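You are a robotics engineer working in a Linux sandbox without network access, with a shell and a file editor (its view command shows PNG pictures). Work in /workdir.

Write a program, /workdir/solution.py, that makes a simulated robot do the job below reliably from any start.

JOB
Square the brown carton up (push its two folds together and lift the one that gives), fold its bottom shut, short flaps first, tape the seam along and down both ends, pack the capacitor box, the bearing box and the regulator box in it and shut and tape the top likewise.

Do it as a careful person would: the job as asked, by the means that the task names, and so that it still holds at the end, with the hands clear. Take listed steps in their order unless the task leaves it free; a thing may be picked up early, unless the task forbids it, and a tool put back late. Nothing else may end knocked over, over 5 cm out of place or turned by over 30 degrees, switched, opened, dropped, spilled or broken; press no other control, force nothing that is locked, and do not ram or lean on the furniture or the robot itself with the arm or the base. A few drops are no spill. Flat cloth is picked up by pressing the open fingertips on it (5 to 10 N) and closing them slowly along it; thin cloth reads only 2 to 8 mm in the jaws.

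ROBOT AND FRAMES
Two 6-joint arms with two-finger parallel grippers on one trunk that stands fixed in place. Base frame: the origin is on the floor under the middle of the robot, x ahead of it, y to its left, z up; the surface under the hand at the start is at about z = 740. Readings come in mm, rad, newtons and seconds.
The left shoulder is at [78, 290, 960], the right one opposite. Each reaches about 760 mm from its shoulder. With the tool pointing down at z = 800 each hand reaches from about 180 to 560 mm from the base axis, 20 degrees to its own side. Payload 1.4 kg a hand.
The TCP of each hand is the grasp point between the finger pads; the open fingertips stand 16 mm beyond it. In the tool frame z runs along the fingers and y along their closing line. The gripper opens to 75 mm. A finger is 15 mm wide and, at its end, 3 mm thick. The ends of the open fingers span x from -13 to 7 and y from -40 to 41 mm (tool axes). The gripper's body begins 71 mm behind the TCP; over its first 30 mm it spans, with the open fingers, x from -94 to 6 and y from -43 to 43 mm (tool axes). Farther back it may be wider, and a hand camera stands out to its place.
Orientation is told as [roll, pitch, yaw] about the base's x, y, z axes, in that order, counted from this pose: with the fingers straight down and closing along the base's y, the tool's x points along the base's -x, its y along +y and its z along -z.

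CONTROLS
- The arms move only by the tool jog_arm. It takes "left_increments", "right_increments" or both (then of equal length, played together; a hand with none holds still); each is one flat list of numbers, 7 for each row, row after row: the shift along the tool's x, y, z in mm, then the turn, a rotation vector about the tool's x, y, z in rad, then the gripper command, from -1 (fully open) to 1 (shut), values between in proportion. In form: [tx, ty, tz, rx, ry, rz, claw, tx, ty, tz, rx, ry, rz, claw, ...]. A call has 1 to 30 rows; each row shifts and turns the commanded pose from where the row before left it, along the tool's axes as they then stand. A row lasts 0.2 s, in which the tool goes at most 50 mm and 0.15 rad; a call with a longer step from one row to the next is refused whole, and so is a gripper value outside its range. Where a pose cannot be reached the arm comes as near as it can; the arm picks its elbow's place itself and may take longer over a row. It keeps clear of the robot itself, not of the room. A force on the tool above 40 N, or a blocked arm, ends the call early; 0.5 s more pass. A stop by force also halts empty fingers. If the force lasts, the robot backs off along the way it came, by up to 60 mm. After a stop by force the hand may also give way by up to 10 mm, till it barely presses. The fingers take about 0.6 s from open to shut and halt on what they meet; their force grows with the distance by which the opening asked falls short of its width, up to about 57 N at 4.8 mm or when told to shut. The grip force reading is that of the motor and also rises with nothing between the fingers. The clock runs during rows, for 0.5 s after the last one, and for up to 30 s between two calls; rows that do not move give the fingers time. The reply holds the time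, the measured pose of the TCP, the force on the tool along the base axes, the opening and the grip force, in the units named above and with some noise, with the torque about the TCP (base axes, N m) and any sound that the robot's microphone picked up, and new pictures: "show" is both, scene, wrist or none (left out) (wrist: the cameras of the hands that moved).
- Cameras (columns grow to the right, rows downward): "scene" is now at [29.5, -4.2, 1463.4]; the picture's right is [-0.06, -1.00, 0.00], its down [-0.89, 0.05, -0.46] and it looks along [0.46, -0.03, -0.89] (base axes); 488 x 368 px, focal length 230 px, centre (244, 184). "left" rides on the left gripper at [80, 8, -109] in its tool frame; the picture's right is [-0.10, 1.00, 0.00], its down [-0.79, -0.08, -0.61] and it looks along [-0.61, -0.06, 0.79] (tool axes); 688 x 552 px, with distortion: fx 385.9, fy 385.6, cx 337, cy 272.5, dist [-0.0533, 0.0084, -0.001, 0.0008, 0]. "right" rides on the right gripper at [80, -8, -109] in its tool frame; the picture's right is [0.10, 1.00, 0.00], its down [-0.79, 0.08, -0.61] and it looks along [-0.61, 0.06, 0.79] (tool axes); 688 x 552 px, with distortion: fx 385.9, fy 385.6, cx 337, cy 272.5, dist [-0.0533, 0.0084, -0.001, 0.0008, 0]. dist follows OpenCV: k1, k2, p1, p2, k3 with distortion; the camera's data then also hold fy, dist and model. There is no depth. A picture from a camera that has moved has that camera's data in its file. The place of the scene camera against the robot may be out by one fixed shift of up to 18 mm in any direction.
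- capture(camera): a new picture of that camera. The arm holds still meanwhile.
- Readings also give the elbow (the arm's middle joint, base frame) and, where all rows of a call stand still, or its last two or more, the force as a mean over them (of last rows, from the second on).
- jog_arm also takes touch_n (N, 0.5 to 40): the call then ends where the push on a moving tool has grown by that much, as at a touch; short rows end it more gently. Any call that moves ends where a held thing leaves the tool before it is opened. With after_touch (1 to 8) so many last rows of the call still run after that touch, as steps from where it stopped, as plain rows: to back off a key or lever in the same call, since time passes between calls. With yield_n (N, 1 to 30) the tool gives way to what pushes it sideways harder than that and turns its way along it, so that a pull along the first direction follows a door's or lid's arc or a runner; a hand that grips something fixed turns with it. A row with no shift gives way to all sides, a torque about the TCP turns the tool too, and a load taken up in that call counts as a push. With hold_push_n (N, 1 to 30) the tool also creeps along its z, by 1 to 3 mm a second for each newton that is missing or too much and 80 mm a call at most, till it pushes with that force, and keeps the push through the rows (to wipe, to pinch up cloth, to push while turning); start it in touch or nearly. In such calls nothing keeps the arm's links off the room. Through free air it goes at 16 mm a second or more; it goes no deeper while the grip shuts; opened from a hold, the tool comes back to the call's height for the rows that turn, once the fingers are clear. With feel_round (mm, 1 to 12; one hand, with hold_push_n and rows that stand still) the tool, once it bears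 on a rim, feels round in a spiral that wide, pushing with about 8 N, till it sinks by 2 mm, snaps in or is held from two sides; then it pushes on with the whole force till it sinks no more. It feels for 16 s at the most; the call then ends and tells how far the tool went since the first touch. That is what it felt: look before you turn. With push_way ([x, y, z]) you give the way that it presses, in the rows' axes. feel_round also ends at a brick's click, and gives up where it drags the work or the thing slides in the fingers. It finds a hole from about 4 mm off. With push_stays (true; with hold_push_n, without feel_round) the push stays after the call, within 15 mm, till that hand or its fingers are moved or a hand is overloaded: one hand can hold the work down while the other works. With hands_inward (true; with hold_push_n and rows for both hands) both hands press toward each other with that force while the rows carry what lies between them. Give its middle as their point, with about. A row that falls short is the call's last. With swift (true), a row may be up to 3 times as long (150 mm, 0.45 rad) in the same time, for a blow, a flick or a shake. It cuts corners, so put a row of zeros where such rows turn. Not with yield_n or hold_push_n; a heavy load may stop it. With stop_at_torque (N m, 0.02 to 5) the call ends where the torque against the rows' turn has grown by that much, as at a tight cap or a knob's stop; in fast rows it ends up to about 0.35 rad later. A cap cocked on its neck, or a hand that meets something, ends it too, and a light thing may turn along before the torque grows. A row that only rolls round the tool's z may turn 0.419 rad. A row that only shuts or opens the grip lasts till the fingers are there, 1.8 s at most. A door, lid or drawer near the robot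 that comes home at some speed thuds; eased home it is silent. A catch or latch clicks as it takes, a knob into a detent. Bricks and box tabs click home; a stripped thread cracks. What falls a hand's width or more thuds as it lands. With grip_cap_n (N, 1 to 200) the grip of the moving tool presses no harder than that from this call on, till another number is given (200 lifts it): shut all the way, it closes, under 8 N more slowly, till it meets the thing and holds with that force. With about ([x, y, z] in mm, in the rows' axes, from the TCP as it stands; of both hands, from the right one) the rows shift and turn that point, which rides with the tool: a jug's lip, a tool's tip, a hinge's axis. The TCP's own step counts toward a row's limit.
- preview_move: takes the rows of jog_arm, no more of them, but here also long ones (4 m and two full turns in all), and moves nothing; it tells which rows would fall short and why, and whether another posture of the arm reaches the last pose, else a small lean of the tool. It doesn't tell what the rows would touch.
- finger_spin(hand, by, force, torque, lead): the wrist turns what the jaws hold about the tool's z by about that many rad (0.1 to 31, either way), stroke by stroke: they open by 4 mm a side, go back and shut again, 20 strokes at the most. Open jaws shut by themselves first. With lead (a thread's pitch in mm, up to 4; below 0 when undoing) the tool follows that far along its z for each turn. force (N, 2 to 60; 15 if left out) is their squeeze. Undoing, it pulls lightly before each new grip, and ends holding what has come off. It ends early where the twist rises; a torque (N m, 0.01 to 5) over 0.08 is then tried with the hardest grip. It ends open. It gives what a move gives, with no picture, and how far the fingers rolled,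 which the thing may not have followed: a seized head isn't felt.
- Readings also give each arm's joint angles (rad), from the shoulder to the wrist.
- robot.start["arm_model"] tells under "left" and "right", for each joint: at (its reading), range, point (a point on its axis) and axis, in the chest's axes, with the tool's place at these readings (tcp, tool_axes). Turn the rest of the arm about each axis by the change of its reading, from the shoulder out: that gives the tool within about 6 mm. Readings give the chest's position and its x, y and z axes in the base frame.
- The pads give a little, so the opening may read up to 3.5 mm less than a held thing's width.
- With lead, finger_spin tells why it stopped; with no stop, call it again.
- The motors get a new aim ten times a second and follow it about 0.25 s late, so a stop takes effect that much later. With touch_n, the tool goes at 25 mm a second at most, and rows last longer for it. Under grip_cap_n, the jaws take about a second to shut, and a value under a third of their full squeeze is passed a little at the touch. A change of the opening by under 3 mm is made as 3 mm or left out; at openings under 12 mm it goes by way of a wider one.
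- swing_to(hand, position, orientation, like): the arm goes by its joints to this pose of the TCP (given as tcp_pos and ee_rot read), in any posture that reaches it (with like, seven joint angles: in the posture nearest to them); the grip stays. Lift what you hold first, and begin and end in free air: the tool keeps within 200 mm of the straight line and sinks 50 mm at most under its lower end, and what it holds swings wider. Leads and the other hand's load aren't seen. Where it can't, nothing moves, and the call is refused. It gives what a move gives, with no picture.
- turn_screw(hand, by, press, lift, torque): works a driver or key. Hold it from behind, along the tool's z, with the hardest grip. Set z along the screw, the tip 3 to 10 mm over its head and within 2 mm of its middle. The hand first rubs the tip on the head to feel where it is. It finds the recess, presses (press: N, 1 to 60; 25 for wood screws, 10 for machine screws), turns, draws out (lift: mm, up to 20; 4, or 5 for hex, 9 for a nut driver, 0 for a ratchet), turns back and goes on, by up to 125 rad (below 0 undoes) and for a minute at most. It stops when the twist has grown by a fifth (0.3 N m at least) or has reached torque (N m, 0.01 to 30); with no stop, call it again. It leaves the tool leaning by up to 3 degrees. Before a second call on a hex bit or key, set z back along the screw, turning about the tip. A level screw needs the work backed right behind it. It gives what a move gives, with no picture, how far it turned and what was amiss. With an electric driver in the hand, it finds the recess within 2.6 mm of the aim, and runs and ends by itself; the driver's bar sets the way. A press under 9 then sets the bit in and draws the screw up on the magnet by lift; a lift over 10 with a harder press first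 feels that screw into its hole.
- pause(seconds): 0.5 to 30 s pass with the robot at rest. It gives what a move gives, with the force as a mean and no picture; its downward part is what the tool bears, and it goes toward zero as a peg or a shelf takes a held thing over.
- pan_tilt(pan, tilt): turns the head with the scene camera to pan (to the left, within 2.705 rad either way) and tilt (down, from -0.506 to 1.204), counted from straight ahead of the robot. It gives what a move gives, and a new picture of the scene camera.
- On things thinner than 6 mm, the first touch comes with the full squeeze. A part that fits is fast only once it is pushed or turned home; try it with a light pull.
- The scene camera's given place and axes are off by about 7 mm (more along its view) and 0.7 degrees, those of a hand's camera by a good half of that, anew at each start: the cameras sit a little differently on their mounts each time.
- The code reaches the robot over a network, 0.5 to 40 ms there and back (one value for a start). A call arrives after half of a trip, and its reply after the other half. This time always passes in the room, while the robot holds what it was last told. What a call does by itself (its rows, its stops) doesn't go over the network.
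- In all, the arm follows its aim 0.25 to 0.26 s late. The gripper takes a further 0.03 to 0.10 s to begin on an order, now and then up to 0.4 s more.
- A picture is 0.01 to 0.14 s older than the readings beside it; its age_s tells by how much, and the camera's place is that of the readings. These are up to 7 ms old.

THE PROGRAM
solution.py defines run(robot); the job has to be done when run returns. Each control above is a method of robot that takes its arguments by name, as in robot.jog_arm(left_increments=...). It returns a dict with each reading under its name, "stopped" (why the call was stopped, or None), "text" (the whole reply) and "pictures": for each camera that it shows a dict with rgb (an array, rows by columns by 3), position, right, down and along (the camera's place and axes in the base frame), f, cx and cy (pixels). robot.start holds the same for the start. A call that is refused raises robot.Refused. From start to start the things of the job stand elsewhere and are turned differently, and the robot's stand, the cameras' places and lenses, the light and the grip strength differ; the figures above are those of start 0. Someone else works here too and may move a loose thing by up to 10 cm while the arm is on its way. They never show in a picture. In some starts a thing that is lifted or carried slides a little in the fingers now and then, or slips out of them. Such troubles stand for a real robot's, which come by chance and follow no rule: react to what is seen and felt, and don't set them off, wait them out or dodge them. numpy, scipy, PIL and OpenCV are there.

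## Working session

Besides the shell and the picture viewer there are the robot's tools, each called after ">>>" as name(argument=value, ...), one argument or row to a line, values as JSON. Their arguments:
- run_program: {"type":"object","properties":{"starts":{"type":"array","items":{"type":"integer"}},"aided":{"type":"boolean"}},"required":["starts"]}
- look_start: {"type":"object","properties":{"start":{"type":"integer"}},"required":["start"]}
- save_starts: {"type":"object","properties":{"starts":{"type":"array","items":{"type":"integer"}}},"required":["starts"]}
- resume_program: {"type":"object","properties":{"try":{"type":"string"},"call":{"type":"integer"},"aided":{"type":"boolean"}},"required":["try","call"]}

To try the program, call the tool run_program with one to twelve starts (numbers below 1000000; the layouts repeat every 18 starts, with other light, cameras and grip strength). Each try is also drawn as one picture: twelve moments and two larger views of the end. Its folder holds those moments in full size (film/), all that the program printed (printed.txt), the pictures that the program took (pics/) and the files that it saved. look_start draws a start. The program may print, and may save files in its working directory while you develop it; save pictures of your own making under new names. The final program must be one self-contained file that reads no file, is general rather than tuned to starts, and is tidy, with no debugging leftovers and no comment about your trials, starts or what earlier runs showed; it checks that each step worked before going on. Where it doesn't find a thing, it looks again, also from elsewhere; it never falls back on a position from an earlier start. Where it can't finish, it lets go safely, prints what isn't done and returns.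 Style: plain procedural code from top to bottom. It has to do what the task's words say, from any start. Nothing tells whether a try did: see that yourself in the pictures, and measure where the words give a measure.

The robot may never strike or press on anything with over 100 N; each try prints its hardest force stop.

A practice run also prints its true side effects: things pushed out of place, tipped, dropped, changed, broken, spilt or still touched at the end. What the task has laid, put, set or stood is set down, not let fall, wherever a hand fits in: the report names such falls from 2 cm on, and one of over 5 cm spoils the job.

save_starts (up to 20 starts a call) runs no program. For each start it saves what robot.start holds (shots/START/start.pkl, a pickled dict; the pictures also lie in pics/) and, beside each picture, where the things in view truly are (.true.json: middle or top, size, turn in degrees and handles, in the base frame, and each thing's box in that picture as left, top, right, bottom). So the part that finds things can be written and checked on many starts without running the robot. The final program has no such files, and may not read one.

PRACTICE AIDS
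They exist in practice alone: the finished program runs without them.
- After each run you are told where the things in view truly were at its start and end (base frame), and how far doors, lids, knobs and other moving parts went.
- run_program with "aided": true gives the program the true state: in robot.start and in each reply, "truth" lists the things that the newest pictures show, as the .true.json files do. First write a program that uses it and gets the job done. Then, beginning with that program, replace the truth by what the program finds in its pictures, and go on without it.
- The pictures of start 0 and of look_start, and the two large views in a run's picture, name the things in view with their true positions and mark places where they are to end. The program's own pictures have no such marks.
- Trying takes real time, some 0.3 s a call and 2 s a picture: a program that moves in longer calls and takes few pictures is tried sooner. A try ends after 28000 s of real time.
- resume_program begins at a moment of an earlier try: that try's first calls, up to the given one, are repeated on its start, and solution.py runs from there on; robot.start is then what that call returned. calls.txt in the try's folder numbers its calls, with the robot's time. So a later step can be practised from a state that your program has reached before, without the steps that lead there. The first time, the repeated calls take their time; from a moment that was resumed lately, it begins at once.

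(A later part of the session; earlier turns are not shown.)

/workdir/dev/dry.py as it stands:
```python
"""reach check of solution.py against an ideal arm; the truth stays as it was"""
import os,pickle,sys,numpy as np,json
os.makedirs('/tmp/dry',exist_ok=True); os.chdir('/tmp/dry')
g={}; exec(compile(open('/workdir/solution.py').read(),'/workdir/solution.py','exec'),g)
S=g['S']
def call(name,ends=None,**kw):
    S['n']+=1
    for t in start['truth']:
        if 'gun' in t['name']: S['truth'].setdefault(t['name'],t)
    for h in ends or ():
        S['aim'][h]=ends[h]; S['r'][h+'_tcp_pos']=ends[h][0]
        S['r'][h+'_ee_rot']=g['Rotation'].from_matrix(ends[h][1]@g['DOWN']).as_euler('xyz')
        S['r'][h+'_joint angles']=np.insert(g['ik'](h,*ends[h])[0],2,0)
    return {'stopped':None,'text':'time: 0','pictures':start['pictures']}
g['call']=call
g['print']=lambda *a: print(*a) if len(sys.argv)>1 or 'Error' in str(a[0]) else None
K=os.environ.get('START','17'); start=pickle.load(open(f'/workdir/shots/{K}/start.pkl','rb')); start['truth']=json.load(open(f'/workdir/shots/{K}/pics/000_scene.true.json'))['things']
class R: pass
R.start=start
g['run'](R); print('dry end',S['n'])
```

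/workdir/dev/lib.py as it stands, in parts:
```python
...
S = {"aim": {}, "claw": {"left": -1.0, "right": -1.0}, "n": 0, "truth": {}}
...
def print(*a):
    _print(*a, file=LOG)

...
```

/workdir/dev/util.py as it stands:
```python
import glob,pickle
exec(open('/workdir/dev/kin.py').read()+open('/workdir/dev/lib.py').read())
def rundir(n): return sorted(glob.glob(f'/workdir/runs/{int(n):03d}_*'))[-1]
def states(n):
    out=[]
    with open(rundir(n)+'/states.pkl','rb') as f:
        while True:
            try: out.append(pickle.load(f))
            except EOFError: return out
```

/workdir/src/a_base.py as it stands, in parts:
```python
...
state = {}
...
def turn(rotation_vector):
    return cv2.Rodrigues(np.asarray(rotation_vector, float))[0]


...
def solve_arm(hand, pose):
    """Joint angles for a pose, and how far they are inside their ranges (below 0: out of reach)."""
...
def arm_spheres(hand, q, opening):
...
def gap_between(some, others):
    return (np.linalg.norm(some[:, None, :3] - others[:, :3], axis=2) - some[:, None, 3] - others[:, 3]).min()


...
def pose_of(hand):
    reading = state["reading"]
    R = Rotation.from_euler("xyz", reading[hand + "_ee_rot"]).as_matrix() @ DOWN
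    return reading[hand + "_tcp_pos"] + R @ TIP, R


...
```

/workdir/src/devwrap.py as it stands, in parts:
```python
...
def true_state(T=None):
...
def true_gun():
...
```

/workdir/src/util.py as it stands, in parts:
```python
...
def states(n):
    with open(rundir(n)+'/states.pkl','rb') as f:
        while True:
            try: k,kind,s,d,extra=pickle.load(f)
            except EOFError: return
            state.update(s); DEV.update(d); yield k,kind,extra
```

```bash
cd /workdir/src; cat c_job.py
```

```text
# ---------------------------------------------------------------- the small boxes

def clearance(spheres, place, yaw, size):
    local = (spheres[:, :3] - place - size[2] / 2 * Z) @ turn(yaw * Z)
    return (np.linalg.norm(np.maximum(np.abs(local) - np.divide(size, 2), 0), axis=1) - spheres[:, 3]).min()


def box_grasp(name):
    """The most upright grasp that is within reach and clear of the other boxes: pose and span, or None."""
    place, yaw = state["boxes"][name]
    size = BOXES[name]
    choices = []
    for quarter, tilt, twist in itertools.product(range(4), range(-40, 31, 10), (0, -12, 12)):
        span = size[1 - quarter % 2]
        along = turn((yaw + quarter * np.pi / 2 + rad(twist)) * Z) @ X
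        R = axes(blend(-Z, along, -tilt), along)
        pose = place + max(11, size[2] - 22) * Z - (5 + tilt / 5) * along, R
        if span < 55 and reachable("left", pose):
            spheres = hand_spheres("left", pose, span + 25)
            room = min([clearance(spheres, *state["boxes"][other], BOXES[other])
                        for other in state["boxes"] if other != name] + [12])
            cost = abs(tilt) + 2 * abs(twist) - 5 * room + abs(solve_arm("left", pose)[0][5])
            choices.append((cost, pose, span))
    return min(choices, key=lambda choice: choice[0])[1:] if choices else None


def above(hand, pose, height):
    return leaned_into_reach(hand, shifted(pose, height * Z))


def draw_nearer(name):
    """Drags a box that no grasp reaches toward the shoulder, with the fingertips on its top."""
    top = state["boxes"][name][0] + BOXES[name][2] * Z
    out = unit((top - (60, 300, 0)) * (1, 1, 0))
    pose = leaned_into_reach("left", (top + 5 * out, axes(-Z, -out)))
    press = -3 * Z
    move({"left": route("left", above("left", pose, 50))}, opening=15)
    move({"left": [loaded("left", pose, press), loaded("left", shifted(pose, -90 * out), press),
                   shifted(pose, 60 * Z - 90 * out)]}, step=15)
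    state["boxes"][name] = state["boxes"][name][0] - 80 * out, state["boxes"][name][1]


def take_box(name):
    """Picks a box up with the left hand and returns the grasp in the box's own frame."""
    for _ in range(6):
        grasp = box_grasp(name)
        if grasp is None:
            draw_nearer(name)
            find_box(name)
            continue
        expected = state["boxes"][name][0]
        move({"left": route("left", above("left", grasp[0], 75))}, opening=75)
        find_box(name)
        again = box_grasp(name)
        if again is None or np.linalg.norm(state["boxes"][name][0] - expected) > 25:
            continue
        pose, span = again
        move({"left": route("left", above("left", pose, 45)) + [pose]}, step=25, opening=span + 25)
        settle("left", pose, 4)
        grip("left", 0, grip_cap_n=BOX_GRIP)
        pose = pose_of("left")
        move({"left": [above("left", pose, 80)]})
        if abs(gap_of("left") - span) < 6:
            place, yaw = state["boxes"].pop(name)
            return turn(-yaw * Z) @ (pose[0] - place), turn(-yaw * Z) @ again[0][1]
        move({"left": [pose]}, step=25)
        grip("left", 75)
        move({"left": [above("left", pose, 80)]})
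    raise RuntimeError(f"the {name} could not be picked up")


def stock_place():
    """A free place on the table to the left of the work."""
    near, left = state["table"]
    places = [vec(x, y, TABLE) for x in np.arange(max(near + 50, 270), 510, 10)
              for y in np.arange(STOCK_EDGE + 20, max(min(left - 55, 420), STOCK_EDGE + 21), 10)]
    room = [min([np.linalg.norm(place - other) for other, _ in state["boxes"].values()] + [105]) for place in places]
    return places[int(np.argmax(room))]


def stock_box(name):
    """Moves a box to where it is out of the way and can be taken from straight above."""
    tip, R = take_box(name)
    place, now = stock_place(), solve_arm("left", state["aim"]["left"])[0]
    choices = []
    for yaw in rad(np.arange(0, 360, 15)):
        pose = place + turn(yaw * Z) @ tip - 2 * Z, turn(yaw * Z) @ R
        q, margin = solve_arm("left", pose)
        choices.append((10 * (margin < 0.12) + 3 * abs(np.sin(yaw)) + 0.3 * abs(q - now).max(), yaw, pose))
    _, yaw, pose = min(choices, key=lambda choice: choice[0])
    move({"left": route("left", above("left", pose, 70)) + [shifted(pose, 25 * Z), shifted(pose, 10 * Z), pose]})
    grip("left", min(75, gap_of("left") + 22))
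    move({"left": [above("left", pose, 80)]})
    state["boxes"][name] = place, yaw


def in_stock(name):
    place = state["boxes"][name][0]
    return place[1] > STOCK_EDGE and np.hypot(place[0] - 60, place[1] - 300) < 460


def clear_work_place():
    for name in sorted(BOXES, key=lambda name: -state["boxes"][name][0][1]):
        if not in_stock(name):
            stock_box(name)
    step_aside("left")


# ---------------------------------------------------------------- opening the carton

def carton_axes():
    """Level directions: along the carton to the right, and across it away from the robot."""
    along = turn(state["carton"]["yaw"] * Z) @ X
    return along, np.cross(Z, along)


def work_place():
    return vec(max(360, state["table"][0] + 110), -20, TABLE)


def poker(hand, point, along, lean):
    """Shut fingers that lean along the carton with their tip at the point."""
    return leaned_into_reach(hand, (point, axes(blend(-Z, along, lean), np.cross(along, Z))))


def at_folds(middle, along, spare, height, force=0.0):
    return {"left": loaded("left", poker("left", middle - (LENGTH / 2 + spare) * along + height * Z, along, 20),
                           force * along),
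            "right": loaded("right", poker("right", middle + (LENGTH / 2 + WIDTH + spare) * along + (height + 2) * Z,
                                           along, 0), -force * along)}


def together(*stations):
    return {hand: [station[hand] for station in stations] for hand in stations[0]}


def slide_flat():
    """Takes the flat carton between two fingertips at its folds and slides it in front of the robot."""
    look_at_carton()
    middle, (along, _) = state["carton"]["at"], carton_axes()
    goal = vec(430, -60, TABLE)
    move({hand: route(hand, pose) for hand, pose in at_folds(middle, along, 16, 70).items()}, opening=0)
    move(together(at_folds(middle, along, 16, -6)), step=20)
    move(together(*(at_folds(middle + t * (goal - middle), unit(along * (1 - t) - Y * t), 0, -2, 6)
                    for t in (0, 0, 0.2, 0.4, 0.6, 0.8, 1))), step=15)
    state["carton"].update(at=goal, yaw=-np.pi / 2)


def square_up():
    """Pushes the two folds together and lifts the right one over, past square, so that the creases keep."""
    slide_flat()
    along, stop, start = -Y, pose_of("left")[0], pose_of("right")[0]

    def station(force, angle, lean):
        fold = start + WIDTH * (blend(along, Z, angle) - blend(along, Z, 2))
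        return {"left": loaded("left", poker("left", stop, along, lean), force * along - 4 * Z),
                "right": loaded("right", poker("right", fold, along, -np.clip((angle - 20) / 4, 0, 15)),
                                force * unit(stop - fold))}

    for stations in (((8, 2, 20), (12, 14, 20)), ((25, 14, 20),), ((15, 18, 20), (10, 25, 25), (6, 35, 30)),
                     ((4, 45, 40), (3, 60, 50), (2, 75, 62), (3, 90, 62), (3, 105, 62), (3, 120, 62), (3, 132, 62))):
        move(together(*(station(*numbers) for numbers in stations)), step=12, spin=0.07)
        note("span", np.linalg.norm(pose_of("left")[0] - pose_of("right")[0]))
    last = station(0, 50, 40)
    away = {"left": poker("left", stop - 40 * along + 70 * Z, along, 30),
            "right": poker("right", last["right"][0] + 40 * along + 70 * Z, along, 0)}
    move(together(station(0, 110, 62), station(0, 90, 62), station(0, 70, 55), last, away), step=20, spin=0.1)
    step_aside("left", "right")
    state["carton"].update(stance="lying", skew=rad(62))
    look_at_carton()
    require(state["carton"]["skew"] > rad(40), "the carton did not open")


def stand_up():
    """Pinches the upper bottom flap and stands the carton on its top flaps."""
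    carton, (along, across) = state["carton"], carton_axes()
    wall = WIDTH * blend(along, Z, np.degrees(carton["skew"]))
    start = carton["at"] + wall + 5 * Z - 89 * across
    R = axes(blend(across, -Z, 8), along)
    move({"right": route("right", (start - 30 * across + 130 * Z, R))
          + [(start - 55 * across + height * Z, R) for height in (60, 10)]}, opening=75)
    move({"right": [(start, R)]}, step=20)
    require(1 < grip("right", 0, grip_cap_n=200) < 6, "the flap was missed")
    goal = vec(work_place()[0], -130, TABLE)
    edge = carton["at"] + (HEIGHT / 2 + FLAP) * across
    foot = goal - turn(-np.pi / 2 * along) @ wall / 2 - BOARD * across

    def tipped(angle):
        way = min(angle / 70, 1)
        pivot = edge + way * (foot - edge) + (12 * np.sin(np.pi * way) + 6 * np.sin(2 * rad(angle))) * Z
        return pivot + turn(-rad(angle) * along) @ (start - edge), turn(-rad(min(angle, 76)) * along) @ R

    move({"right": [tipped(angle) for angle in (14, 28, 42, 56, 70)]}, step=25, spin=0.1)
    move({"right": [tipped(80), tipped(90)]}, step=12)
    note("tipped")
    grip("right", 60)
    move({"right": [(tipped(90)[0] + 55 * Z, turn(-rad(55) * along) @ R)]})
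    step_aside("right")
    carton.update(stance="inverted", at=goal)
    look_at_carton()


# ---------------------------------------------------------------- flaps

def rim_height():
    """Height of the long flaps' hinges on the side that is up."""
    return TABLE + HEIGHT + (FLAP if state["carton"]["stance"] == "inverted" else BOARD / 2)


def long_hinge(side):
    """Middle of the hinge of the far (side 1) or the near (side -1) long flap."""
    carton, (along, across) = state["carton"], carton_axes()
    wall = WIDTH * blend(along, across, np.degrees(carton["skew"]))
    return carton["at"] + side * (wall + BOARD * across) / 2 + (rim_height() - TABLE) * Z


def fold_short_flap(holder, pusher):
    """One hand holds the near long flap; the other pushes the short flap on its side well past shut."""
    def hold(hinge, toward):
        return hinge - HOLD_BACK * toward + 48 * Z, axes(toward - Z, -toward)

    toward = SIDE[holder] * carton_axes()[0]
    pinch = hold(long_hinge(-1), toward)
    move({holder: route(holder, shifted(pinch, 70 * Z - 30 * toward)) + [shifted(pinch, h * Z) for h in (55, 25, 0)]},
         opening=45)
    require(1 < grip(holder, 0, grip_cap_n=200) < 6, "the long flap was missed")
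    out = -SIDE[holder] * Y
    rim = work_place() + (rim_height() - TABLE) * Z
    pinch = hold(rim - (WIDTH + BOARD) / 2 * X, out)

    def push(angle, hinge):
        outward = blend(out, Z, max(angle, 0))
        tip = hinge + PUSH_RADIUS * (np.cos(rad(max(angle, 0))) * Z - np.sin(rad(angle)) * out) + 4 * outward
        return tip - np.interp(angle, (60, 120), (22, 8)) * X, axes(blend(-Z, -out, np.interp(angle, (10, 100, 165), (45, 33, 3))), out)

    hinge = rim + (LENGTH + BOARD) / 2 * out - BOARD * Z
    move({holder: [pinch, loaded(holder, pinch, -4 * Z)]}, step=20)
    move({pusher: route(pusher, shifted(push(-60, hinge), 40 * out + 10 * Z))}, opening=45)
    move({pusher: [push(-10, hinge)]}, step=12)
    angle, force, radial = -5.0, 1.5, 0.0
    for _ in range(22):
        goal = min(angle + 14, DEEPEST + 3)
        press = force * blend(out, Z, max(angle, 0))
        state["opening"][pusher] = np.interp(goal, (40, 80), (45, 15))
        move({pusher: [loaded(pusher, push(goal, hinge), radial * blend(Z, -out, angle) - press)],
              holder: [loaded(holder, pinch, 0.8 * press * (1, 1, 0) - 4 * Z)]}, step=12)
        hinge[:2] = (pose_of(holder)[0] + (HOLD_BACK + (LENGTH + BOARD) / 2) * out + WIDTH / 2 * X)[:2]
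        arm = pose_of(pusher)[0] - 4 * blend(out, Z, max(angle, 0)) - hinge
        reached = np.degrees(np.arctan2(-arm @ out, arm[2]))
        note("F %.1f %.1f angle %.0f r %.0f" % (force, radial, reached, np.hypot(arm @ out, arm[2])))
        force = np.clip(force + 0.1 * (goal + 3 - reached), 0, 10)
        radial = np.clip(0.7 * radial + 0.15 * (PUSH_RADIUS - np.hypot(arm @ out, arm[2])), -3, 3)
        angle, gain = reached, reached - angle
        if angle > DEEPEST - 3 or (angle > 148 and gain < 3):
            break
    back = [push(a, hinge) for a in np.linspace(angle, 75, 4)]
    move({pusher: back + [shifted(push(60, hinge), 30 * Z + 60 * out)], holder: [loaded(holder, pinch, -2 * Z)]}, step=25)
    grip(holder, 45)
    move({holder: [shifted(pinch, 65 * Z)]})
    step_aside("left", "right")
    state["carton"].update(at=work_place(), yaw=-np.pi / 2, skew=np.pi / 2)
    state["carton"]["flaps"][pusher] = 88.0
    look_at_carton()


def fold_right_flap():
    fold_short_flap("left", "right")


def fold_left_flap():
    fold_short_flap("right", "left")


def crease_long_flap(side, carry):
    """Pinches the left end of a long flap and rolls it over its hinge, first carrying the carton if asked."""
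    carton = state["carton"]

    def pinch(angle, depth=19, radius=61):
        along, across = carton_axes()
        up = blend(Z, -side * across, angle)
        return long_hinge(side) + (depth - LENGTH / 2) * along + radius * up, axes(along - 0.35 * up, -up)

    move({"left": route("left", pinch(0, -40, 100)) + [pinch(0, -30, 60)]}, opening=45)
    picture("left")
    move({"left": [pinch(0)]}, step=20)
    require(1 < grip("left", 0, grip_cap_n=200) < 6, "the long flap was missed")
    if carry:
        carton.update(at=TAPE_PLACE.copy(), yaw=TAPE_YAW)
        move({"left": [pinch(0)]}, step=20, spin=0.08)
    along, across = carton_axes()
    move({"left": [loaded("left", pinch(angle), -7 * Z, long_hinge(side) - 30 * along, side * min(angle / 40, 0.35) * along)
                   for angle in (0, 0, 10, 20, 35, 50, 65, 82)]}, step=10, spin=0.1)
    ask("pause", seconds=6)
    note("rolled", np.degrees(turn_between(pinch(82)[1], pose_of("left")[1])))
    move({"left": [pinch(65), pinch(43)]}, step=12)
    grip("left", 30)
    move({"left": [pinch(43, -40)]})
    carton["flaps"]["far" if side > 0 else "near"] = 43.0
    look_at_carton()


def crease_far_flap():
    crease_long_flap(1, True)


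def crease_near_flap():
    crease_long_flap(-1, False)


# ---------------------------------------------------------------- the tape gun

def gun_grasp(place, yaw):
    """The grasp on the handle of the lying gun, turned as little as the wrist needs."""
    tip = place + turn(yaw * Z) @ GUN_GRASP[0]
    for extra in rad(np.arange(0, 40)):
        pose = tip, turn((yaw + extra) * Z) @ GUN_GRASP[1]
        if reachable("right", pose, 0.04):
            return pose
    raise RuntimeError("the tape gun lies where the wrist cannot take it")


def carrying_gun(pose, force=0 * Z):
    """The aim that holds the gun at the hand's pose and presses its roller with a force."""
    G = pose[1] @ state["gun in hand"][1].T
    origin = pose[0] - G @ state["gun in hand"][0]
    moment = np.cross(G @ (ROLLER - GUN_BALANCE), force) / 1000
    return loaded("right", pose, GUN_WEIGHT * Z + force, origin + G @ GUN_BALANCE, moment)


def gun_aim(roller, along, lean, force=0 * Z):
    """The aim for the gun upright on its roller, with its handle leaning against the carton's direction."""
    down = blend(-Z, along, lean)
    G = axes(np.cross(down, blend(along, Z, lean)), down)
    tip, R = state["gun in hand"]
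    return carrying_gun((roller + G @ (tip - ROLLER), G @ R), force)


def gun_waiting():
    return gun_aim(vec(440, -490, 900), turn(rad(-75) * Z) @ X, 0)


def take_gun():
    find_gun()
    pose = gun_grasp(*state["gun"])
    move({"right": route("right", above("right", pose, 110))}, opening=60)
    find_gun()
    pose = gun_grasp(*state["gun"])
    state.setdefault("gun home", pose)
    move({"right": [shifted(pose, 60 * Z), pose]}, step=20)
    settle("right", pose)
    require(17 < grip("right", 0, grip_cap_n=200) < 28, "the tape gun's handle was missed")
    state["gun in hand"] = GUN_GRASP
    move({"right": [carrying_gun(shifted(pose, height * Z)) for height in (10, 70)]}, step=25)
    move({"right": route("right", gun_waiting())})
    measure_gun_in_hand()


def lay_gun(pose):
    move({"right": route("right", gun_waiting(), carrying_gun(shifted(pose, 70 * Z)))})
    move({"right": [carrying_gun(shifted(pose, 20 * Z)), pose]}, step=12)
    grip("right", 60)
    del state["gun in hand"]
    move({"right": [shifted(pose, 60 * Z), above("right", pose, 120)]})
    G = pose[1] @ GUN_GRASP[1].T
    state["gun"] = pose[0] - G @ GUN_GRASP[0], np.arctan2(G[1, 0], G[0, 0])
    step_aside("right")


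def rest_gun():
    lay_gun(gun_grasp(vec(375, -540, TABLE + GUN_HALF), rad(25)))


def return_gun():
    lay_gun(state["gun home"])


def seam_top():
    return state["carton"]["at"] + (rim_height() + BOARD / 2 - TABLE) * Z


def roll(*stations):
    """Runs the roller through stations: place along the seam, height over it, lean, and the push both ways."""
    along, _ = carton_axes()
    heard = move({"right": [gun_aim(seam_top() + place * along + height * Z, along, lean, push * along - press * Z)
                            for place, height, lean, push, press in stations]}, step=10)
    note("roll", stations[-1], heard)
    return heard


def press_flaps():
    (along, _), top = carton_axes(), seam_top()
    R = axes(along - Z, -along)
    top = top - 7 * np.cross(Z, along)
    move({"left": route("left", (top - 130 * along + 100 * Z, R)) + [(top - 40 * along + 70 * Z, R)]}, opening=75)
    picture("left")
    for height, force, opening in ((46, 0, 75), (38, 2, 60), (24, 5, 50), (0, 13, 50)):
        move({"left": [loaded("left", (top - 40 * along + height * Z, R), -force * Z)]}, step=12, opening=opening)
        note("press", (pose_of("left")[0] - top) @ np.cross(Z, along))
    look_at_carton()


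def start_tape():
    (along, across), top = carton_axes(), seam_top()
    move({"right": route("right", gun_aim(top + 160 * along + 30 * Z, along, -10))})
    aim_roller()
    roll((150, -55, -10, 0, 0), (135, -55, -10, 0, 0), (124, -55, -10, -5, 0))
    require("rip" in roll((124, -30, -10, -5, 0), (124, -5, -5, -5, 0)), "the tape did not take")
    roll((124, 5, -3, -2, 0), (118, 15, -2, -1, 0), (110, 18, -2, 0, 1))
    roll((100, 12, -2, -1, 6), (50, 12, 0, -2, 8), (35, 12, 0, -2, 12))
    picture("left")


def hold_far_edge():
    (along, across), top = carton_axes(), seam_top()
    gun_arm = np.vstack([arm_spheres("right", solve_arm("right", gun_aim(top - place * along + height * Z, along, lean))[0], 22)
                         for place, height, lean in ((124, 8, 55), (124, -58, 55), (160, -50, 25))])
    choices = []
    for back, yaw, pitch in itertools.product((90, 65), (30, 38, 46, 54), (20, 28)):
        pose = top - back * along + 60 * across, axes(blend(blend(along, -across, yaw), -Z, pitch), -Z)
        q, margin = solve_arm("left", loaded("left", pose, -10 * Z))
        if margin > 0.08 and reachable("left", shifted(pose, 25 * Z)):
            choices.append((gap_between(arm_spheres("left", q, 0), gun_arm), pose, back, yaw, pitch))
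    note([(round(c[0]), *c[2:]) for c in choices])
    hold = max(choices, key=lambda choice: choice[0])[1]
    now = pose_of("left")
    move({"left": [now, shifted(now, 30 * Z - 20 * along)]})
    move({"left": route("left", shifted(hold, 25 * Z))}, opening=0)
    move({"left": [hold, loaded("left", hold, -10 * Z)]}, step=15)


def finish_tape():
    roll((0, 12, 5, -2, 8), (-70, 12, 30, -1.5, 6), (-100, 12, 45, -1.5, 5))
    roll((-114, 12, 52, 0, 3), (-122, 8, 55, 1, 2), (-124, 0, 55, 3, 1))
    roll((-124, -15, 55, 4, 0), (-124, -35, 55, 4, 0))
    roll((-124, -58, 55, 4, 0))
    picture("left")
    for lean in (45, 35, 25, 15):
        if "snap" in roll((-124, -58, lean, 4, 0)):
            break
    roll((-165, -50, 25, 0, 0), (-165, 50, 25, 0, 0))


def leave_tape():
    (along, across), top = carton_axes(), seam_top()
    move({"right": [gun_aim(top + 60 * Z, along, 10), gun_aim(top + 160 * along + 60 * Z, along, 0), gun_waiting()]})
    now = pose_of("left")
    move({"left": [now, shifted(now, 50 * Z - 30 * along)]})
    step_aside("left")
    state["carton"]["flaps"].update(near=90.0, far=90.0)
    look_at_carton()


# ---------------------------------------------------------------- turning over and packing

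def turn_over():
    """Takes the carton between its end walls, rolls it over with the left wrist and sets it down upright."""
    carton = state["carton"]
    look_at_carton()
    start, start_yaw = carton["at"] + (FLAP + HEIGHT - SPIT_HEIGHT) * Z, carton["yaw"]
    end = work_place() + (SPIT_HEIGHT + BOARD / 2) * Z

    def station(way, lift, angle, force, spare=0.0, pitch=0.0):
        along = turn((start_yaw + way * (PACK_YAW - start_yaw)) * Z) @ X
        across = np.cross(Z, along)
        middle = start + way * (end - start) + lift * Z
        half = (LENGTH / 2 + BOARD + spare) * along
        carried = 0.45 * Z * (lift > 0)
        driver = middle - half - 20 * np.sin(rad(pitch)) * along, axes(blend(along, -Z, pitch), blend(-Z, across, angle))
        pivot = middle + half + 2 * along, axes(blend(blend(across, -Z, 42), -along, 33), blend(-Z, -across, 42))
        return {"left": loaded("left", driver, force * along + carried),
                "right": loaded("right", pivot, -force * along + carried)}

    state["opening"].update(left=36, right=0)
    move({hand: route(hand, above(hand, pose, 80), pose) for hand, pose in station(0, 0, 90, 0, 30, 15).items()})
    move(together(station(0, 0, 90, 0, 0, 15), station(0, 0, 90, 7, 0, 15)), step=10)
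    note("squeezed")
    move(together(station(0, 30, 90, 7, 0, 12), station(0, 100, 90, 7)), step=15)
    note("lifted")
    move(together(*(station(0, 100, angle, 7) for angle in (60, 30, 0))), step=20)
    note("half")
    move(together(*(station(0, 100, angle, 7) for angle in (-30, -60, -90))), step=20)
    note("turned")
    move(together(station(0.5, 80, -90, 7, 0, 20), station(1, 40, -90, 7, 0, 30)), step=25)
    move(together(station(1, -3, -90, 7, 0, 32)), step=10)
    note("down")
    move(together(station(1, 0, -90, 0, 0, 32), station(1, 10, -90, 0, 30, 40), station(1, 130, -90, 0, 30, 45)), step=25)
    step_aside("left", "right")
    carton.update(stance="upright", at=work_place(), yaw=PACK_YAW, flaps=dict.fromkeys(carton["flaps"], 0.0))
    look_at_carton()


def pack_box(name, offset, tilt, floor):
    """Sets a box down in the carton, so far across from its middle, with the hand leaning off the wall."""
    tip, _ = take_box(name)
    move({"left": route("left", aside("left"))})
    look_at_carton()
    along, across = carton_axes()
    R = axes(blend(-Z, across, tilt), -along)
    middle = state["carton"]["at"] + 7 * along
    pose = middle + offset * across + (floor + tip[2]) * Z, R
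    entry = [leaned_into_reach("left", (middle + (height + tip[2]) * Z, axes(-Z, -along))) for height in (205, 130)]
    move({"left": route("left", above("left", shifted(entry[0], -100 * along), 10), entry[0]) + entry[1:]})
    picture("left")
    move({"left": [shifted(pose, 25 * Z)]}, step=20)
    settle("left", shifted(pose, 25 * Z))
    move({"left": [shifted(state["aim"]["left"], -27 * Z)]}, step=10)
    note("down")
    grip("left", gap_of("left") + 12)
    move({"left": [shifted(pose, 25 * Z)] + entry[::-1]}, step=30)
    picture("left")
    step_aside("left")


def pack_capacitor():
    pack_box("capacitor box", 42, 20, 2 * BOARD + 5)


def pack_regulator():
    pack_box("regulator box", -10, 0, 2 * BOARD - 2)


def pack_bearing():
    pack_box("bearing box", -10, 0, 2 * BOARD - 2 + BOXES["regulator box"][2])
    look_at_carton()


SHUT = (fold_right_flap, fold_left_flap, take_gun, crease_far_flap, crease_near_flap, press_flaps, start_tape,
        hold_far_edge, finish_tape, leave_tape)
STEPS = (survey, clear_work_place, square_up, stand_up, *SHUT, rest_gun, turn_over,
         pack_capacitor, pack_regulator, pack_bearing, *SHUT, return_gun)


def begin(robot):
    state.clear()
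    state.update(robot=robot, reading={name: value for name, value in robot.start.items() if name != "pictures"})
    state.update(aim={hand: pose_of(hand) for hand in SIDE}, opening={hand: 75.0 for hand in SIDE})
```

```bash
cd /workdir/src; cat b_truth.py devwrap.py dry.py mk sub tr util.py; cat ../l; cat ../dev/sheet.py; ls ../runs | tail -5; ls ../runs/052*
```

```text
def picture(camera):
    return ask("capture", camera=camera)["pictures"][camera]


def survey():
    step_aside("left", "right")
    ask("pan_tilt", pan=-0.15, tilt=1.0)
    state["table"] = (260.0, 340.0)
    state["carton"] = dict(stance="flat", skew=rad(2), flaps=dict.fromkeys(("near", "far", "left", "right"), 0.0))
    state["boxes"] = {}
    for name in BOXES:
        t = DEV["all"][name]
        state["boxes"][name] = vec(*t["centre"][:2], TABLE), rad(t["yaw"])
    state["carton"].update(true_state())


def find_box(name):
    picture("left")
    if not DEV["dry"]:
        t = DEV["all"][name]
        state["boxes"][name] = vec(*t["centre"][:2], TABLE), rad(t["yaw"])


def look_at_carton():
    picture("scene")
    if not DEV["dry"]:
        state["carton"].update(true_state())


def find_gun():
    picture("right")
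    if not DEV["dry"] or "gun" not in state:
        t = DEV["all"]["red tape gun"]
        state["gun"] = vec(*t["centre"]), rad(t["yaw"])


def measure_gun_in_hand():
    picture("right")
    true_grasp()


def aim_roller():
    picture("left")
    picture("scene")
    true_grasp()


import pickle, time, os, traceback
np.set_printoptions(precision=1, suppress=True, linewidth=200)
DEV = {"n": 0, "truth": {}, "all": {}, "dry": False, "theta": np.pi / 2}
LOG = open("log.txt", "a", buffering=1) if "/runs/" in os.getcwd() else None


def log(*a):
    print(*a, file=LOG)


def take_truth(r):
    if "truth" in r:
        DEV["truth"] = {t["name"].replace("brown carton ", ""): t for t in r["truth"]}
        DEV["all"].update(DEV["truth"])


_ask = ask
def ask(control, **kw):
    r = _ask(control, **kw)
    DEV["n"] += 1
    take_truth(r)
    std = ('tcp_pos', 'ee_rot', '_ft_', 'finger_', 'joint angles', 'elbow', 'chest', 'head', 'time', 'joints allow', 'pictures', 'stops so far', 'mean force')
    extra = [l for l in r["text"].split("\n") if not any(s in l.split(':')[0] for s in std) and l != 'heard: rip']
    if extra and control == "jog_arm":
        log("  ##", DEV["n"], extra)
    if not DEV["dry"]:
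        for c, p in (r.get("pictures") or {}).items():
            cv2.imwrite(f"c{DEV['n']:04d}_{c}.png", p["rgb"][:, :, ::-1])
        dump(control, {c: {k: v for k, v in p.items() if k != 'rgb'} for c, p in (r.get("pictures") or {}).items()})
    return r


def dump(kind, extra):
    keep = {k: v for k, v in state.items() if k != "robot" and (kind == "step" or k not in ("empty", "view"))}
    with open("states.pkl", "ab") as f:
        pickle.dump((DEV["n"], kind, keep, DEV, extra), f)


def true_walls(theta):
    d = vec(np.cos(theta), 0, np.sin(theta)); n = vec(np.sin(theta), 0, -np.cos(theta))
    return {"front": (-75 * d, X, -Z, 110, 50.3), "back": (75 * d, X, Z, 110, 50.3), "left": (-110 * X, d, -n, 75, 46.8), "right": (110 * X, d, n, 75, 46.8)}


def true_carton(T=None):
    T = T or DEV["truth"]
    for k in ("left wall", "right wall", "back wall"):
        if k in T:
            DEV["theta"] = rad(T[k]["now"] if k != "back wall" else 180 - T[k]["now"])
    th = DEV["theta"]
    A, B = [], []
    for k, (m, a, n, hl, hh) in true_walls(th).items():
        t = T.get("brown carton" if k == "front" else k + " wall")
        if t:
            A.append(m + 1.75 * n); B.append(t["centre"])
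            if "axis" in t:
                A.append(m + 1.75 * n - 100 * Y); B.append(vec(*t["centre"]) + 100 * vec(*t["axis"]))
        for e, s in (("top", 1), ("bottom", -1)):
            t = T.get(f"{k} {e} flap")
            if t:
                p = m + 1.75 * n + s * hh * Y
                A.append(p); B.append(t["pivot"])
                A.append(p + 100 * np.cross(s * Y, -n)); B.append(vec(*t["pivot"]) + 100 * vec(*t["axis"]))
                A.append(p + 38.4 * (s * Y * np.cos(rad(t["now"])) - n * np.sin(rad(t["now"])))); B.append(t["centre"])
    if len(A) < 3:
        return None
    A, B = np.array(A), np.array(B, float)
    R = Rotation.align_vectors(B - B.mean(0), A - A.mean(0))[0].as_matrix()
    return B.mean(0) - R @ A.mean(0), R, th


def true_state(T=None):
    cc = true_carton(T)
    if cc is None:
        return {}
    c, C, th = cc
    if C[2, 2] > .7:
        c = c + C @ true_walls(th)["front"][0]
    elif C[2, 1] > .7:
        th = np.pi - th
    return dict(at=vec(*c[:2], TABLE), yaw=np.arctan2(C[1, 0], C[0, 0]), skew=th)


def true_gun():
    t = DEV["truth"].get("red tape gun")
    if not t or DEV["dry"]:
        return None
    p, R = pose_of("right"); G = R @ GUN_GRASP[1].T
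    a, b = unit(G @ vec(93.5, 17, 0)), unit(vec(*t["centre"]) - t["handles"][0])
    return vec(*t["centre"]), turn(np.cross(a, b)) @ G


def true_grasp():
    g = true_gun()
    if g:
        p, R = pose_of("right")
        state["gun in hand"] = g[1].T @ (p - g[0]), g[1].T @ R
        log("  grasp", state["gun in hand"][0], np.degrees(Rotation.from_matrix(state["gun in hand"][1] @ GUN_GRASP[1].T).as_rotvec()))


def note(*a):
    if DEV["dry"]:
        return
    T = DEV["truth"]; cc = true_carton(); more = []
    if cc:
        c, C, th = cc
        more = ["| w=%.0f" % np.degrees(th), " ".join(sorted("".join(w[0] for w in k.split()[1::-1]) + f"={t['now']:.0f}" for k, t in T.items() if "flap" in k and abs(t['now']) > 1.5 and not (C[2, 1] > .7 and 'bottom' in k and abs(t['now'] - 90) < 3))),
                c.round(), "yaw %.0f" % np.degrees(np.arctan2(C[1, 0], C[0, 0]))]
        if abs(C[2]).max() < .9995:
            more += ["tilt", np.degrees(np.arcsin(C[2].clip(-1, 1))).round()]
        if a and a[0] == "roll":
            B = np.array([C[:, 0], np.cross(Z, C[:, 0]), Z]); top = c + 52 * Z; g = true_gun()
            p, R = pose_of("right"); G = R @ state["gun in hand"][1].T
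            more += ["roller", (B @ (p + G @ (ROLLER - state["gun in hand"][0]) - top)).round(), "lean %.0f" % np.degrees(np.arctan2(G[:, 0] @ B[0], -G[2, 0]))]
            if g:
                more += ["true", (B @ (g[0] + g[1] @ ROLLER - top)).round()]
    log(" ", DEV["n"], *a, *more)


def run(robot):
    begin(robot)
    take_truth(robot.start)
    first = 0
    if RESUME:
        with open(f"/workdir/runs/{RESUME[0]}/states.pkl", "rb") as f:
            while True:
                n, kind, s, d, extra = pickle.load(f)
                if kind == "step" and n == RESUME[1]:
                    state.update(s); DEV.update(d, dry=DEV["dry"])
                    first = [i for i, st in enumerate(STEPS) if st.__name__ == extra[0]][extra[1]]
                    break
    t0 = time.time()
    try:
        for i in range(first, min(len(STEPS), first + COUNT) + 1):
            name = STEPS[i].__name__ if i < len(STEPS) else "end"
            DEV["step"] = name
            if not DEV["dry"]:
                dump("step", (name, sum(s.__name__ == name for s in STEPS[:i])))
            note("==", name, "t=%.0f real=%.0f" % (state["reading"]["time"], time.time() - t0))
            if i < min(len(STEPS), first + COUNT):
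                STEPS[i]()
    except Exception:
        log(traceback.format_exc()[-700:])
        note("failed")
"""kinematic dry run of solution.py: reach margins, gaps between arms, to the pole, table, leaflet and the carton"""
import os,pickle,sys,json,numpy as np
os.makedirs('/tmp/dry',exist_ok=True); os.chdir('/tmp/dry')
exec(compile(open('/workdir/solution.py').read(),'/workdir/solution.py','exec'))
if 'def true_state' in open('/workdir/solution.py').read():
    _old={f.__name__ for f in STEPS}; exec(open('/workdir/src/b_truth.py').read()); STEPS=tuple(globals().get(f.__name__,f) for f in STEPS)
DEV['dry']=True
K=os.environ.get('START','17'); start=pickle.load(open(f'/workdir/shots/{K}/start.pkl','rb')); start['truth']=json.load(open(f'/workdir/shots/{K}/pics/000_scene.true.json'))['things']
DEV['all']['red tape gun']={'centre':[450,-600,769],'yaw':8}
worst={}; clock={}
def low(k,v,info=''):
    w=worst.setdefault(DEV['step']+'/'+state.get('carton',{}).get('stance','')[:3],{})
    if v<w.get(k,(1e9,))[0]: w[k]=(v,DEV['n']+1,info)
def require(c,m): pass
_gap=gap_of
class Any(float):
    def __sub__(s,o): return 0.
def gap_of(h): return Any(45.)
class R:
    start=start; t=0
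    def jog_arm(s,**kw):
        P={h:state['aim'][h] for h in SIDE}; out={}
        rows={h:np.reshape(kw[h+'_increments'],(-1,7)) for h in SIDE if h+'_increments' in kw}
        n=len(next(iter(rows.values()))); s.t+=.2*n+.5; clock[DEV['step']]=clock.get(DEV['step'],0)+.2*n+.5
        for i in range(n):
            A={}
            for h in SIDE:
                if h in rows:
                    r=rows[h][i]; assert np.linalg.norm(r[:3])<=50 and np.linalg.norm(r[3:6])<=.15 and abs(r[6])<=1,r
                    p,Q=P[h]; Q2=Q@turn(r[3:6]); P[h]=(p-Q@TIP+Q@r[:3]+Q2@TIP,Q2)
                q,m=solve_arm(h,P[h]); low('reach',m*100,h+str(q.round(1))); A[h]=a=arm_spheres(h,q,state['opening'][h])
                low('pole',(np.hypot(a[:,0],a[:,1])-a[:,3]-40).min(),h)
                b=a[:-72]; low('table',(b[:,2]-b[:,3]-740).min(),h)
                d=(573+(a[:,2]-740)*.364-a[:,0])*.94-a[:,3]; d=np.maximum(np.maximum(d,a[:,2]-a[:,3]-1005),a[:,1]-a[:,3]-120)
                if K=='17': low('leaf',d.min(),h)
                c=state.get('carton',{})
                if c.get('stance') in('inverted','upright') and DEV['step'] not in('turn_over',) and not DEV['step'].startswith('pack'):
                    low('carton',clearance(b,c['at'],c['yaw'],(227,157,rim_height()-740+77*np.cos(rad(min(c['flaps'].values()))))),h)
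            a,b=A['left'],A['right']; d=np.linalg.norm(a[:,None,:3]-b[None,:,:3],axis=2)-a[:,None,3]-b[None,:,3]
            low('arms',d.min(),str(tuple(map(int,np.unravel_index(d.argmin(),d.shape)))))
        for h in SIDE:
            out[h+'_tcp_pos']=P[h][0]-P[h][1]@TIP; out[h+'_ee_rot']=Rotation.from_matrix(P[h][1]@DOWN).as_euler('xyz')
        return dict(out,stopped=None,text='time: 0\nheard: rip',time=s.t)
    def capture(s,**kw): return dict(stopped=None,text='',pictures=start['pictures'])
    pan_tilt=pause=capture
r=R(); run(r)
lim=dict(reach=5,pole=35,table=12,leaf=25,arms=35,carton=10)
for k,w in worst.items():
    bad={a:(round(v[0]),)+v[1:] for a,v in w.items() if v[0]<lim[a]}
    if bad: print(k,bad)
print('dry end',DEV['n'],'calls',round(r.t),'s', {k:round(v) for k,v in clock.items()} if len(sys.argv)>1 else '')
#!/bin/bash
# ./mk [count] [run call] ; LOOK=b_look.py for vision
cd /workdir/src
R=None; [ -n "$2" ] && R="('$(basename $(ls -d ../runs/$2_* | tail -1))',$3)"
(cat a_base.py ${LOOK:-b_truth.py} c_job.py devwrap.py $EXTRA; echo "RESUME=$R; COUNT=${1:-99}") > ../solution.py
[ -z "$NODRY" ] && python3 dry.py $V
#!/usr/bin/env python3
"""usage: sub FILE <<< 'old\n===>\nnew\n=====\nold2...'"""
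import sys
f=sys.argv[1]; s=open(f).read()
for blk in sys.stdin.read().rstrip('\n').split('\n=====\n'):
    old,new=(blk+'\n').split('\n===>\n'); new=new[:-1]
    if '\n...\n' in old:
        a,b=old.split('\n...\n'); assert s.count(a)==1,(s.count(a),a); i=s.index(a); j=s.index(b,i+len(a))+len(b); s=s[:i]+new+s[j:]
    else:
        assert s.count(old)==1,(s.count(old),old); s=s.replace(old,new)
open(f,'w').write(s)
#!/usr/bin/env python3
exec(open('/workdir/src/util.py').read())
a,b=map(int,sys.argv[2].split('-'))
for k,kind,extra in states(sys.argv[1]):
    if a<=k<=b and kind=='jog_arm':
        out=[]
        for h in ({'l':'left','r':'right'}[c] for c in sys.argv[3]):
            p=pose_of(h)[0]; t=true_state(); rel=turn(-t['yaw']*Z)@(p-t['at']) if t else p
            out+=[h[0],p.round(),'rel',rel.round(),'F',np.round(state['reading'][h+'_ft_force']),'g',gap_of(h)]
        note(*out)
import glob,pickle,sys,os
for _f in ('a_base.py',os.environ.get('LOOK','b_truth.py'),'c_job.py','devwrap.py'): exec(compile(open('/workdir/src/'+_f).read(),'/workdir/src/'+_f,'exec'))
def rundir(n): return sorted(glob.glob(f'/workdir/runs/{int(n):03d}_*'))[-1]
def states(n):
    with open(rundir(n)+'/states.pkl','rb') as f:
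        while True:
            try: k,kind,s,d,extra=pickle.load(f)
            except EOFError: return
            state.update(s); DEV.update(d); yield k,kind,extra
#!/bin/bash
d=$(ls -d /workdir/runs/${1:-}* | tail -1); echo $d; cat $d/log.txt
import sys,glob,os,cv2,numpy as np
# usage: sheet.py RUN pattern [cols] [scale] ; scene pictures are cropped
run=sorted(glob.glob(f'/workdir/runs/{sys.argv[1]}*'))[-1]
pats=sys.argv[2].split(',')
fs=[]
for p in pats:
    if p.isdigit(): fs+=sorted(glob.glob(f'{run}/c{int(p):04d}_*.*g'))
    elif '-' in p and p.replace('-','').isdigit():
        a,b=map(int,p.split('-')); fs+=[f for f in sorted(glob.glob(f'{run}/c[0-9]*_*.*g')) if a<=int(os.path.basename(f)[1:5])<=b]
    else: fs+=sorted(glob.glob(f'{run}/{p}'))
cols=int(sys.argv[3]) if len(sys.argv)>3 else 3
w=int(sys.argv[4]) if len(sys.argv)>4 else 460
h=w*4//5
rows=-(-len(fs)//cols)
W=np.zeros((rows*h,cols*w,3),np.uint8)
for i,f in enumerate(fs):
    im=cv2.imread(f)
    if im.shape[1]==488:
        if not os.environ.get('FULL'): im=im[40:280,120:420]
    elif im.shape[1]==688: im=im[::-1,::-1]
    im=cv2.resize(im,(w,h),interpolation=cv2.INTER_CUBIC if im.shape[1]<w else cv2.INTER_AREA)
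    cv2.putText(im,os.path.basename(f)[:-4],(4,14),0,.5,(0,255,255),1)
    W[i//cols*h:i//cols*h+h,i%cols*w:i%cols*w+w]=im
cv2.imwrite('/workdir/pics/s.png',W)
048_start17
049_start17
050_start17
051_start17
052_start17
c0140_left.png
c0147_scene.png
c0154_scene.png
c0164_scene.png
calls.txt
film
film.png
log.txt
pics
printed.txt
solution.py
states.pkl
```

```bash
cd /workdir; ./l 052; python3 dev/sheet.py 052 140,147,154,164 2 640
```

```text
/workdir/runs/052_start17
  131 == hold_far_edge t=241 real=0 | w=88 bb=90 bf=90 bl=92 br=90 tb=2 [ 432. -244.  866.] yaw -67
  131 [(20, 90, 30, 20), (14, 90, 30, 28), (19, 90, 38, 20), (10, 90, 38, 28), (9, 65, 30, 20), (0, 65, 30, 28), (10, 65, 38, 20)] | w=88 bb=90 bf=90 bl=92 br=90 tb=2 [ 432. -244.  866.] yaw -67
  134 == finish_tape t=246 real=7 | w=88 bb=90 bf=90 bl=92 br=90 tb=2 [ 432. -243.  867.] yaw -67
  ## 135 ['heard: rip, rip, rip, rip']
  136 roll (-100, 12, 45, -1.5, 5) heard: rip, rip, rip, rip | w=88 bb=90 bf=90 bl=92 br=90 [ 432. -244.  867.] yaw -67 roller [-134.    5.   -9.] lean 39 true [-134.    6.  -12.]
  137 roll (-124, 0, 55, 3, 1)  | w=88 bb=90 bf=90 bl=92 br=90 [ 432. -244.  867.] yaw -67 roller [-116.   -3.   10.] lean 55 true [-118.    0.    7.]
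  138 roll (-124, -35, 55, 4, 0)  | w=88 bb=90 bf=90 bl=92 br=90 [ 432. -245.  867.] yaw -67 roller [-118.    3.    8.] lean 57 true [-119.    6.    6.]
  139 roll (-124, -58, 55, 4, 0)  | w=88 bb=90 bf=90 bl=92 br=90 tb=2 [ 433. -244.  866.] yaw -67 roller [-118.    5.    6.] lean 59 true [-120.    7.    5.]
  141 roll (-124, -58, 45, 4, 0) heard: rip | w=88 bb=90 bf=90 bl=92 br=90 tb=2 [ 433. -244.  867.] yaw -67 roller [-122.    5.  -35.] lean 45 true [-126.    8.  -39.]
  ## 142 ['heard: snap']
  142 roll (-124, -58, 35, 4, 0) heard: snap | w=88 bb=90 bf=90 bl=92 br=90 tb=2 [ 434. -245.  867.] yaw -67 roller [-123.    4.  -49.] lean 36 true [-127.    7.  -51.]
  143 roll (-165, 50, 25, 0, 0)  | w=88 bb=90 bf=90 bl=92 br=90 [ 432. -246.  867.] yaw -67 roller [-169.    6.   56.] lean 24 true [-174.    7.   53.]
  143 == leave_tape t=264 real=29 | w=88 bb=90 bf=90 bl=92 br=90 [ 432. -246.  867.] yaw -67
  147 == rest_gun t=273 real=37 | w=88 bb=90 bf=90 bl=92 [ 432. -246.  866.] yaw -67
  ## 149 ['stopped in row 6 (right hand): the held thing left the tool; the commanded pose is now the measured one']
  153 == turn_over t=288 real=47 | w=88 bb=90 bf=90 bl=92 [ 446. -226.  866.] yaw -61
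  156 squeezed | w=88 bb=90 bf=90 bl=92 [ 445. -225.  867.] yaw -61
  157 lifted | w=88 bb=90 bf=90 bl=92 [ 449. -225.  955.] yaw -61 tilt [  4. -86.   0.]
  158 half | w=88 bb=90 bf=90 bl=91 [ 459. -216.  929.] yaw -65 tilt [  1.  10. -80.]
  159 turned | w=88  [ 424. -235.  926.] yaw -65 tilt [ 2. 50. 40.]
  161 down | w=88  [370. -19. 792.] yaw -75
  164 == pack_capacitor t=312 real=64 | w=88  [370. -19. 792.] yaw -75
```

View /workdir/pics/s.png

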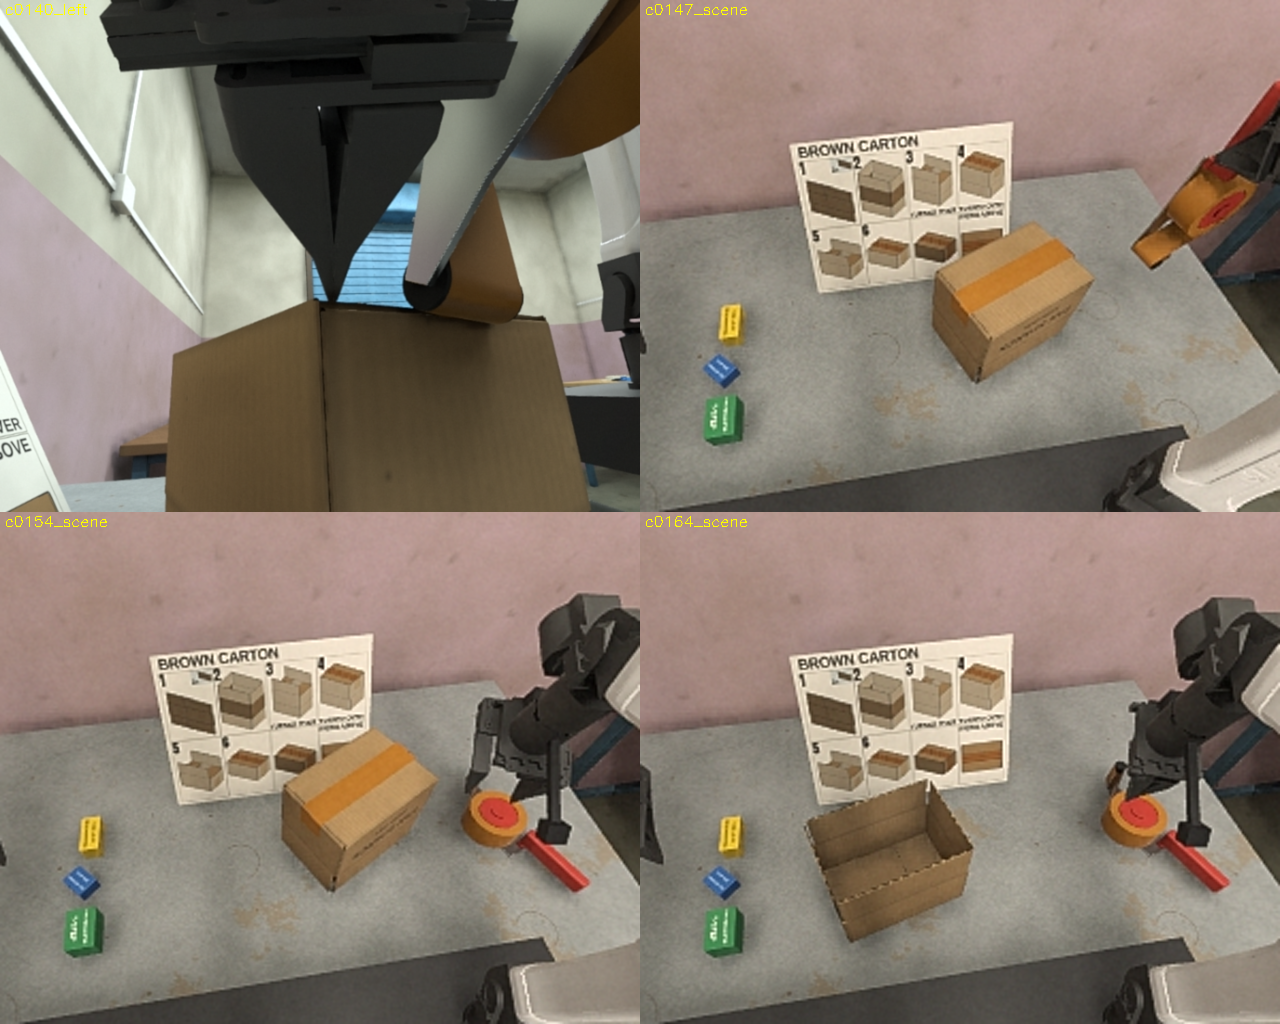

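```bash
cd /workdir/src; cat > /tmp/g.py <<'E'
exec(open('/workdir/src/util.py').read())
for k,kind,extra in states(52):
    if 134<=k<=143 and kind=='jog_arm':
        g=true_gun(); q=solve_arm('left',pose_of('left'))[0]; S=arm_spheres('left',q,0)
        L=(S[:,:3]-g[0])@g[1]
        d=np.hypot(np.maximum(np.hypot(L[:,0]-33,L[:,1]-7.5)-55,0),np.maximum(abs(L[:,2])-29,0))-S[:,3]
        Sr=arm_spheres('right',solve_arm('right',pose_of('right'))[0],22)
        t=true_state()
        print(k,'roll-left',d.min().round(),d.argmin(),L[d.argmin()],'arms',gap_between(S,Sr).round(),'Fl',state['reading']['left_ft_force'],'Fr',state['reading']['right_ft_force'],turn(-t['yaw']*Z)@(pose_of('left')[0]-t['at']))
E
python3 /tmp/g.py; ./mk 3 052 164
```

```text
134 roll-left 166.0 89 [ 109.1 -199.5  -62.9] arms 210.0 Fl [-0.6, 0.3, 12.1] Fr [0.3, -1.7, 8.8] [-88.3  58.  189.3]
135 roll-left 17.0 34 [ 27.3 -12.  -62.3] arms 55.0 Fl [-0.3, 0.7, 11.9] Fr [-1.9, -0.5, -2.6] [-88.5  58.2 189.3]
136 roll-left 18.0 34 [ 23.   11.4 -62.9] arms 47.0 Fl [-0.6, 0.4, 9.9] Fr [0.0, -2.0, -4.6] [-88.5  58.3 189.3]
137 roll-left 24.0 34 [ 40.1  15.3 -68.8] arms 41.0 Fl [-0.2, -0.4, 10.7] Fr [-0.8, 0.0, -2.0] [-88.7  58.  189.2]
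138 roll-left 23.0 34 [ 43.6  16.6 -68.2] arms 41.0 Fl [-0.6, 0.5, 12.2] Fr [-3.6, 4.8, 6.3] [-88.8  58.7 189.1]
139 roll-left 23.0 34 [ 47.1  20.4 -68.1] arms 42.0 Fl [-0.7, 1.0, 10.6] Fr [-5.1, 8.2, 12.5] [-88.9  57.5 189. ]
141 roll-left 22.0 34 [  4.3  31.2 -66.7] arms 53.0 Fl [0.4, 0.4, 10.6] Fr [-2.1, 3.9, -2.8] [-88.9  57.3 189.2]
142 roll-left 20.0 57 [ 82.9  22.1 -54.2] arms 37.0 Fl [-0.7, 1.2, 11.1] Fr [-1.0, 5.1, -3.7] [-89.9  56.3 189.1]
143 roll-left 20.0 34 [ 86.1 -17.  -65. ] arms 78.0 Fl [-0.7, 0.0, 11.0] Fr [-1.2, -2.6, -7.9] [-89.9  58.4 189.3]
dry end 210 calls 52 s 
```

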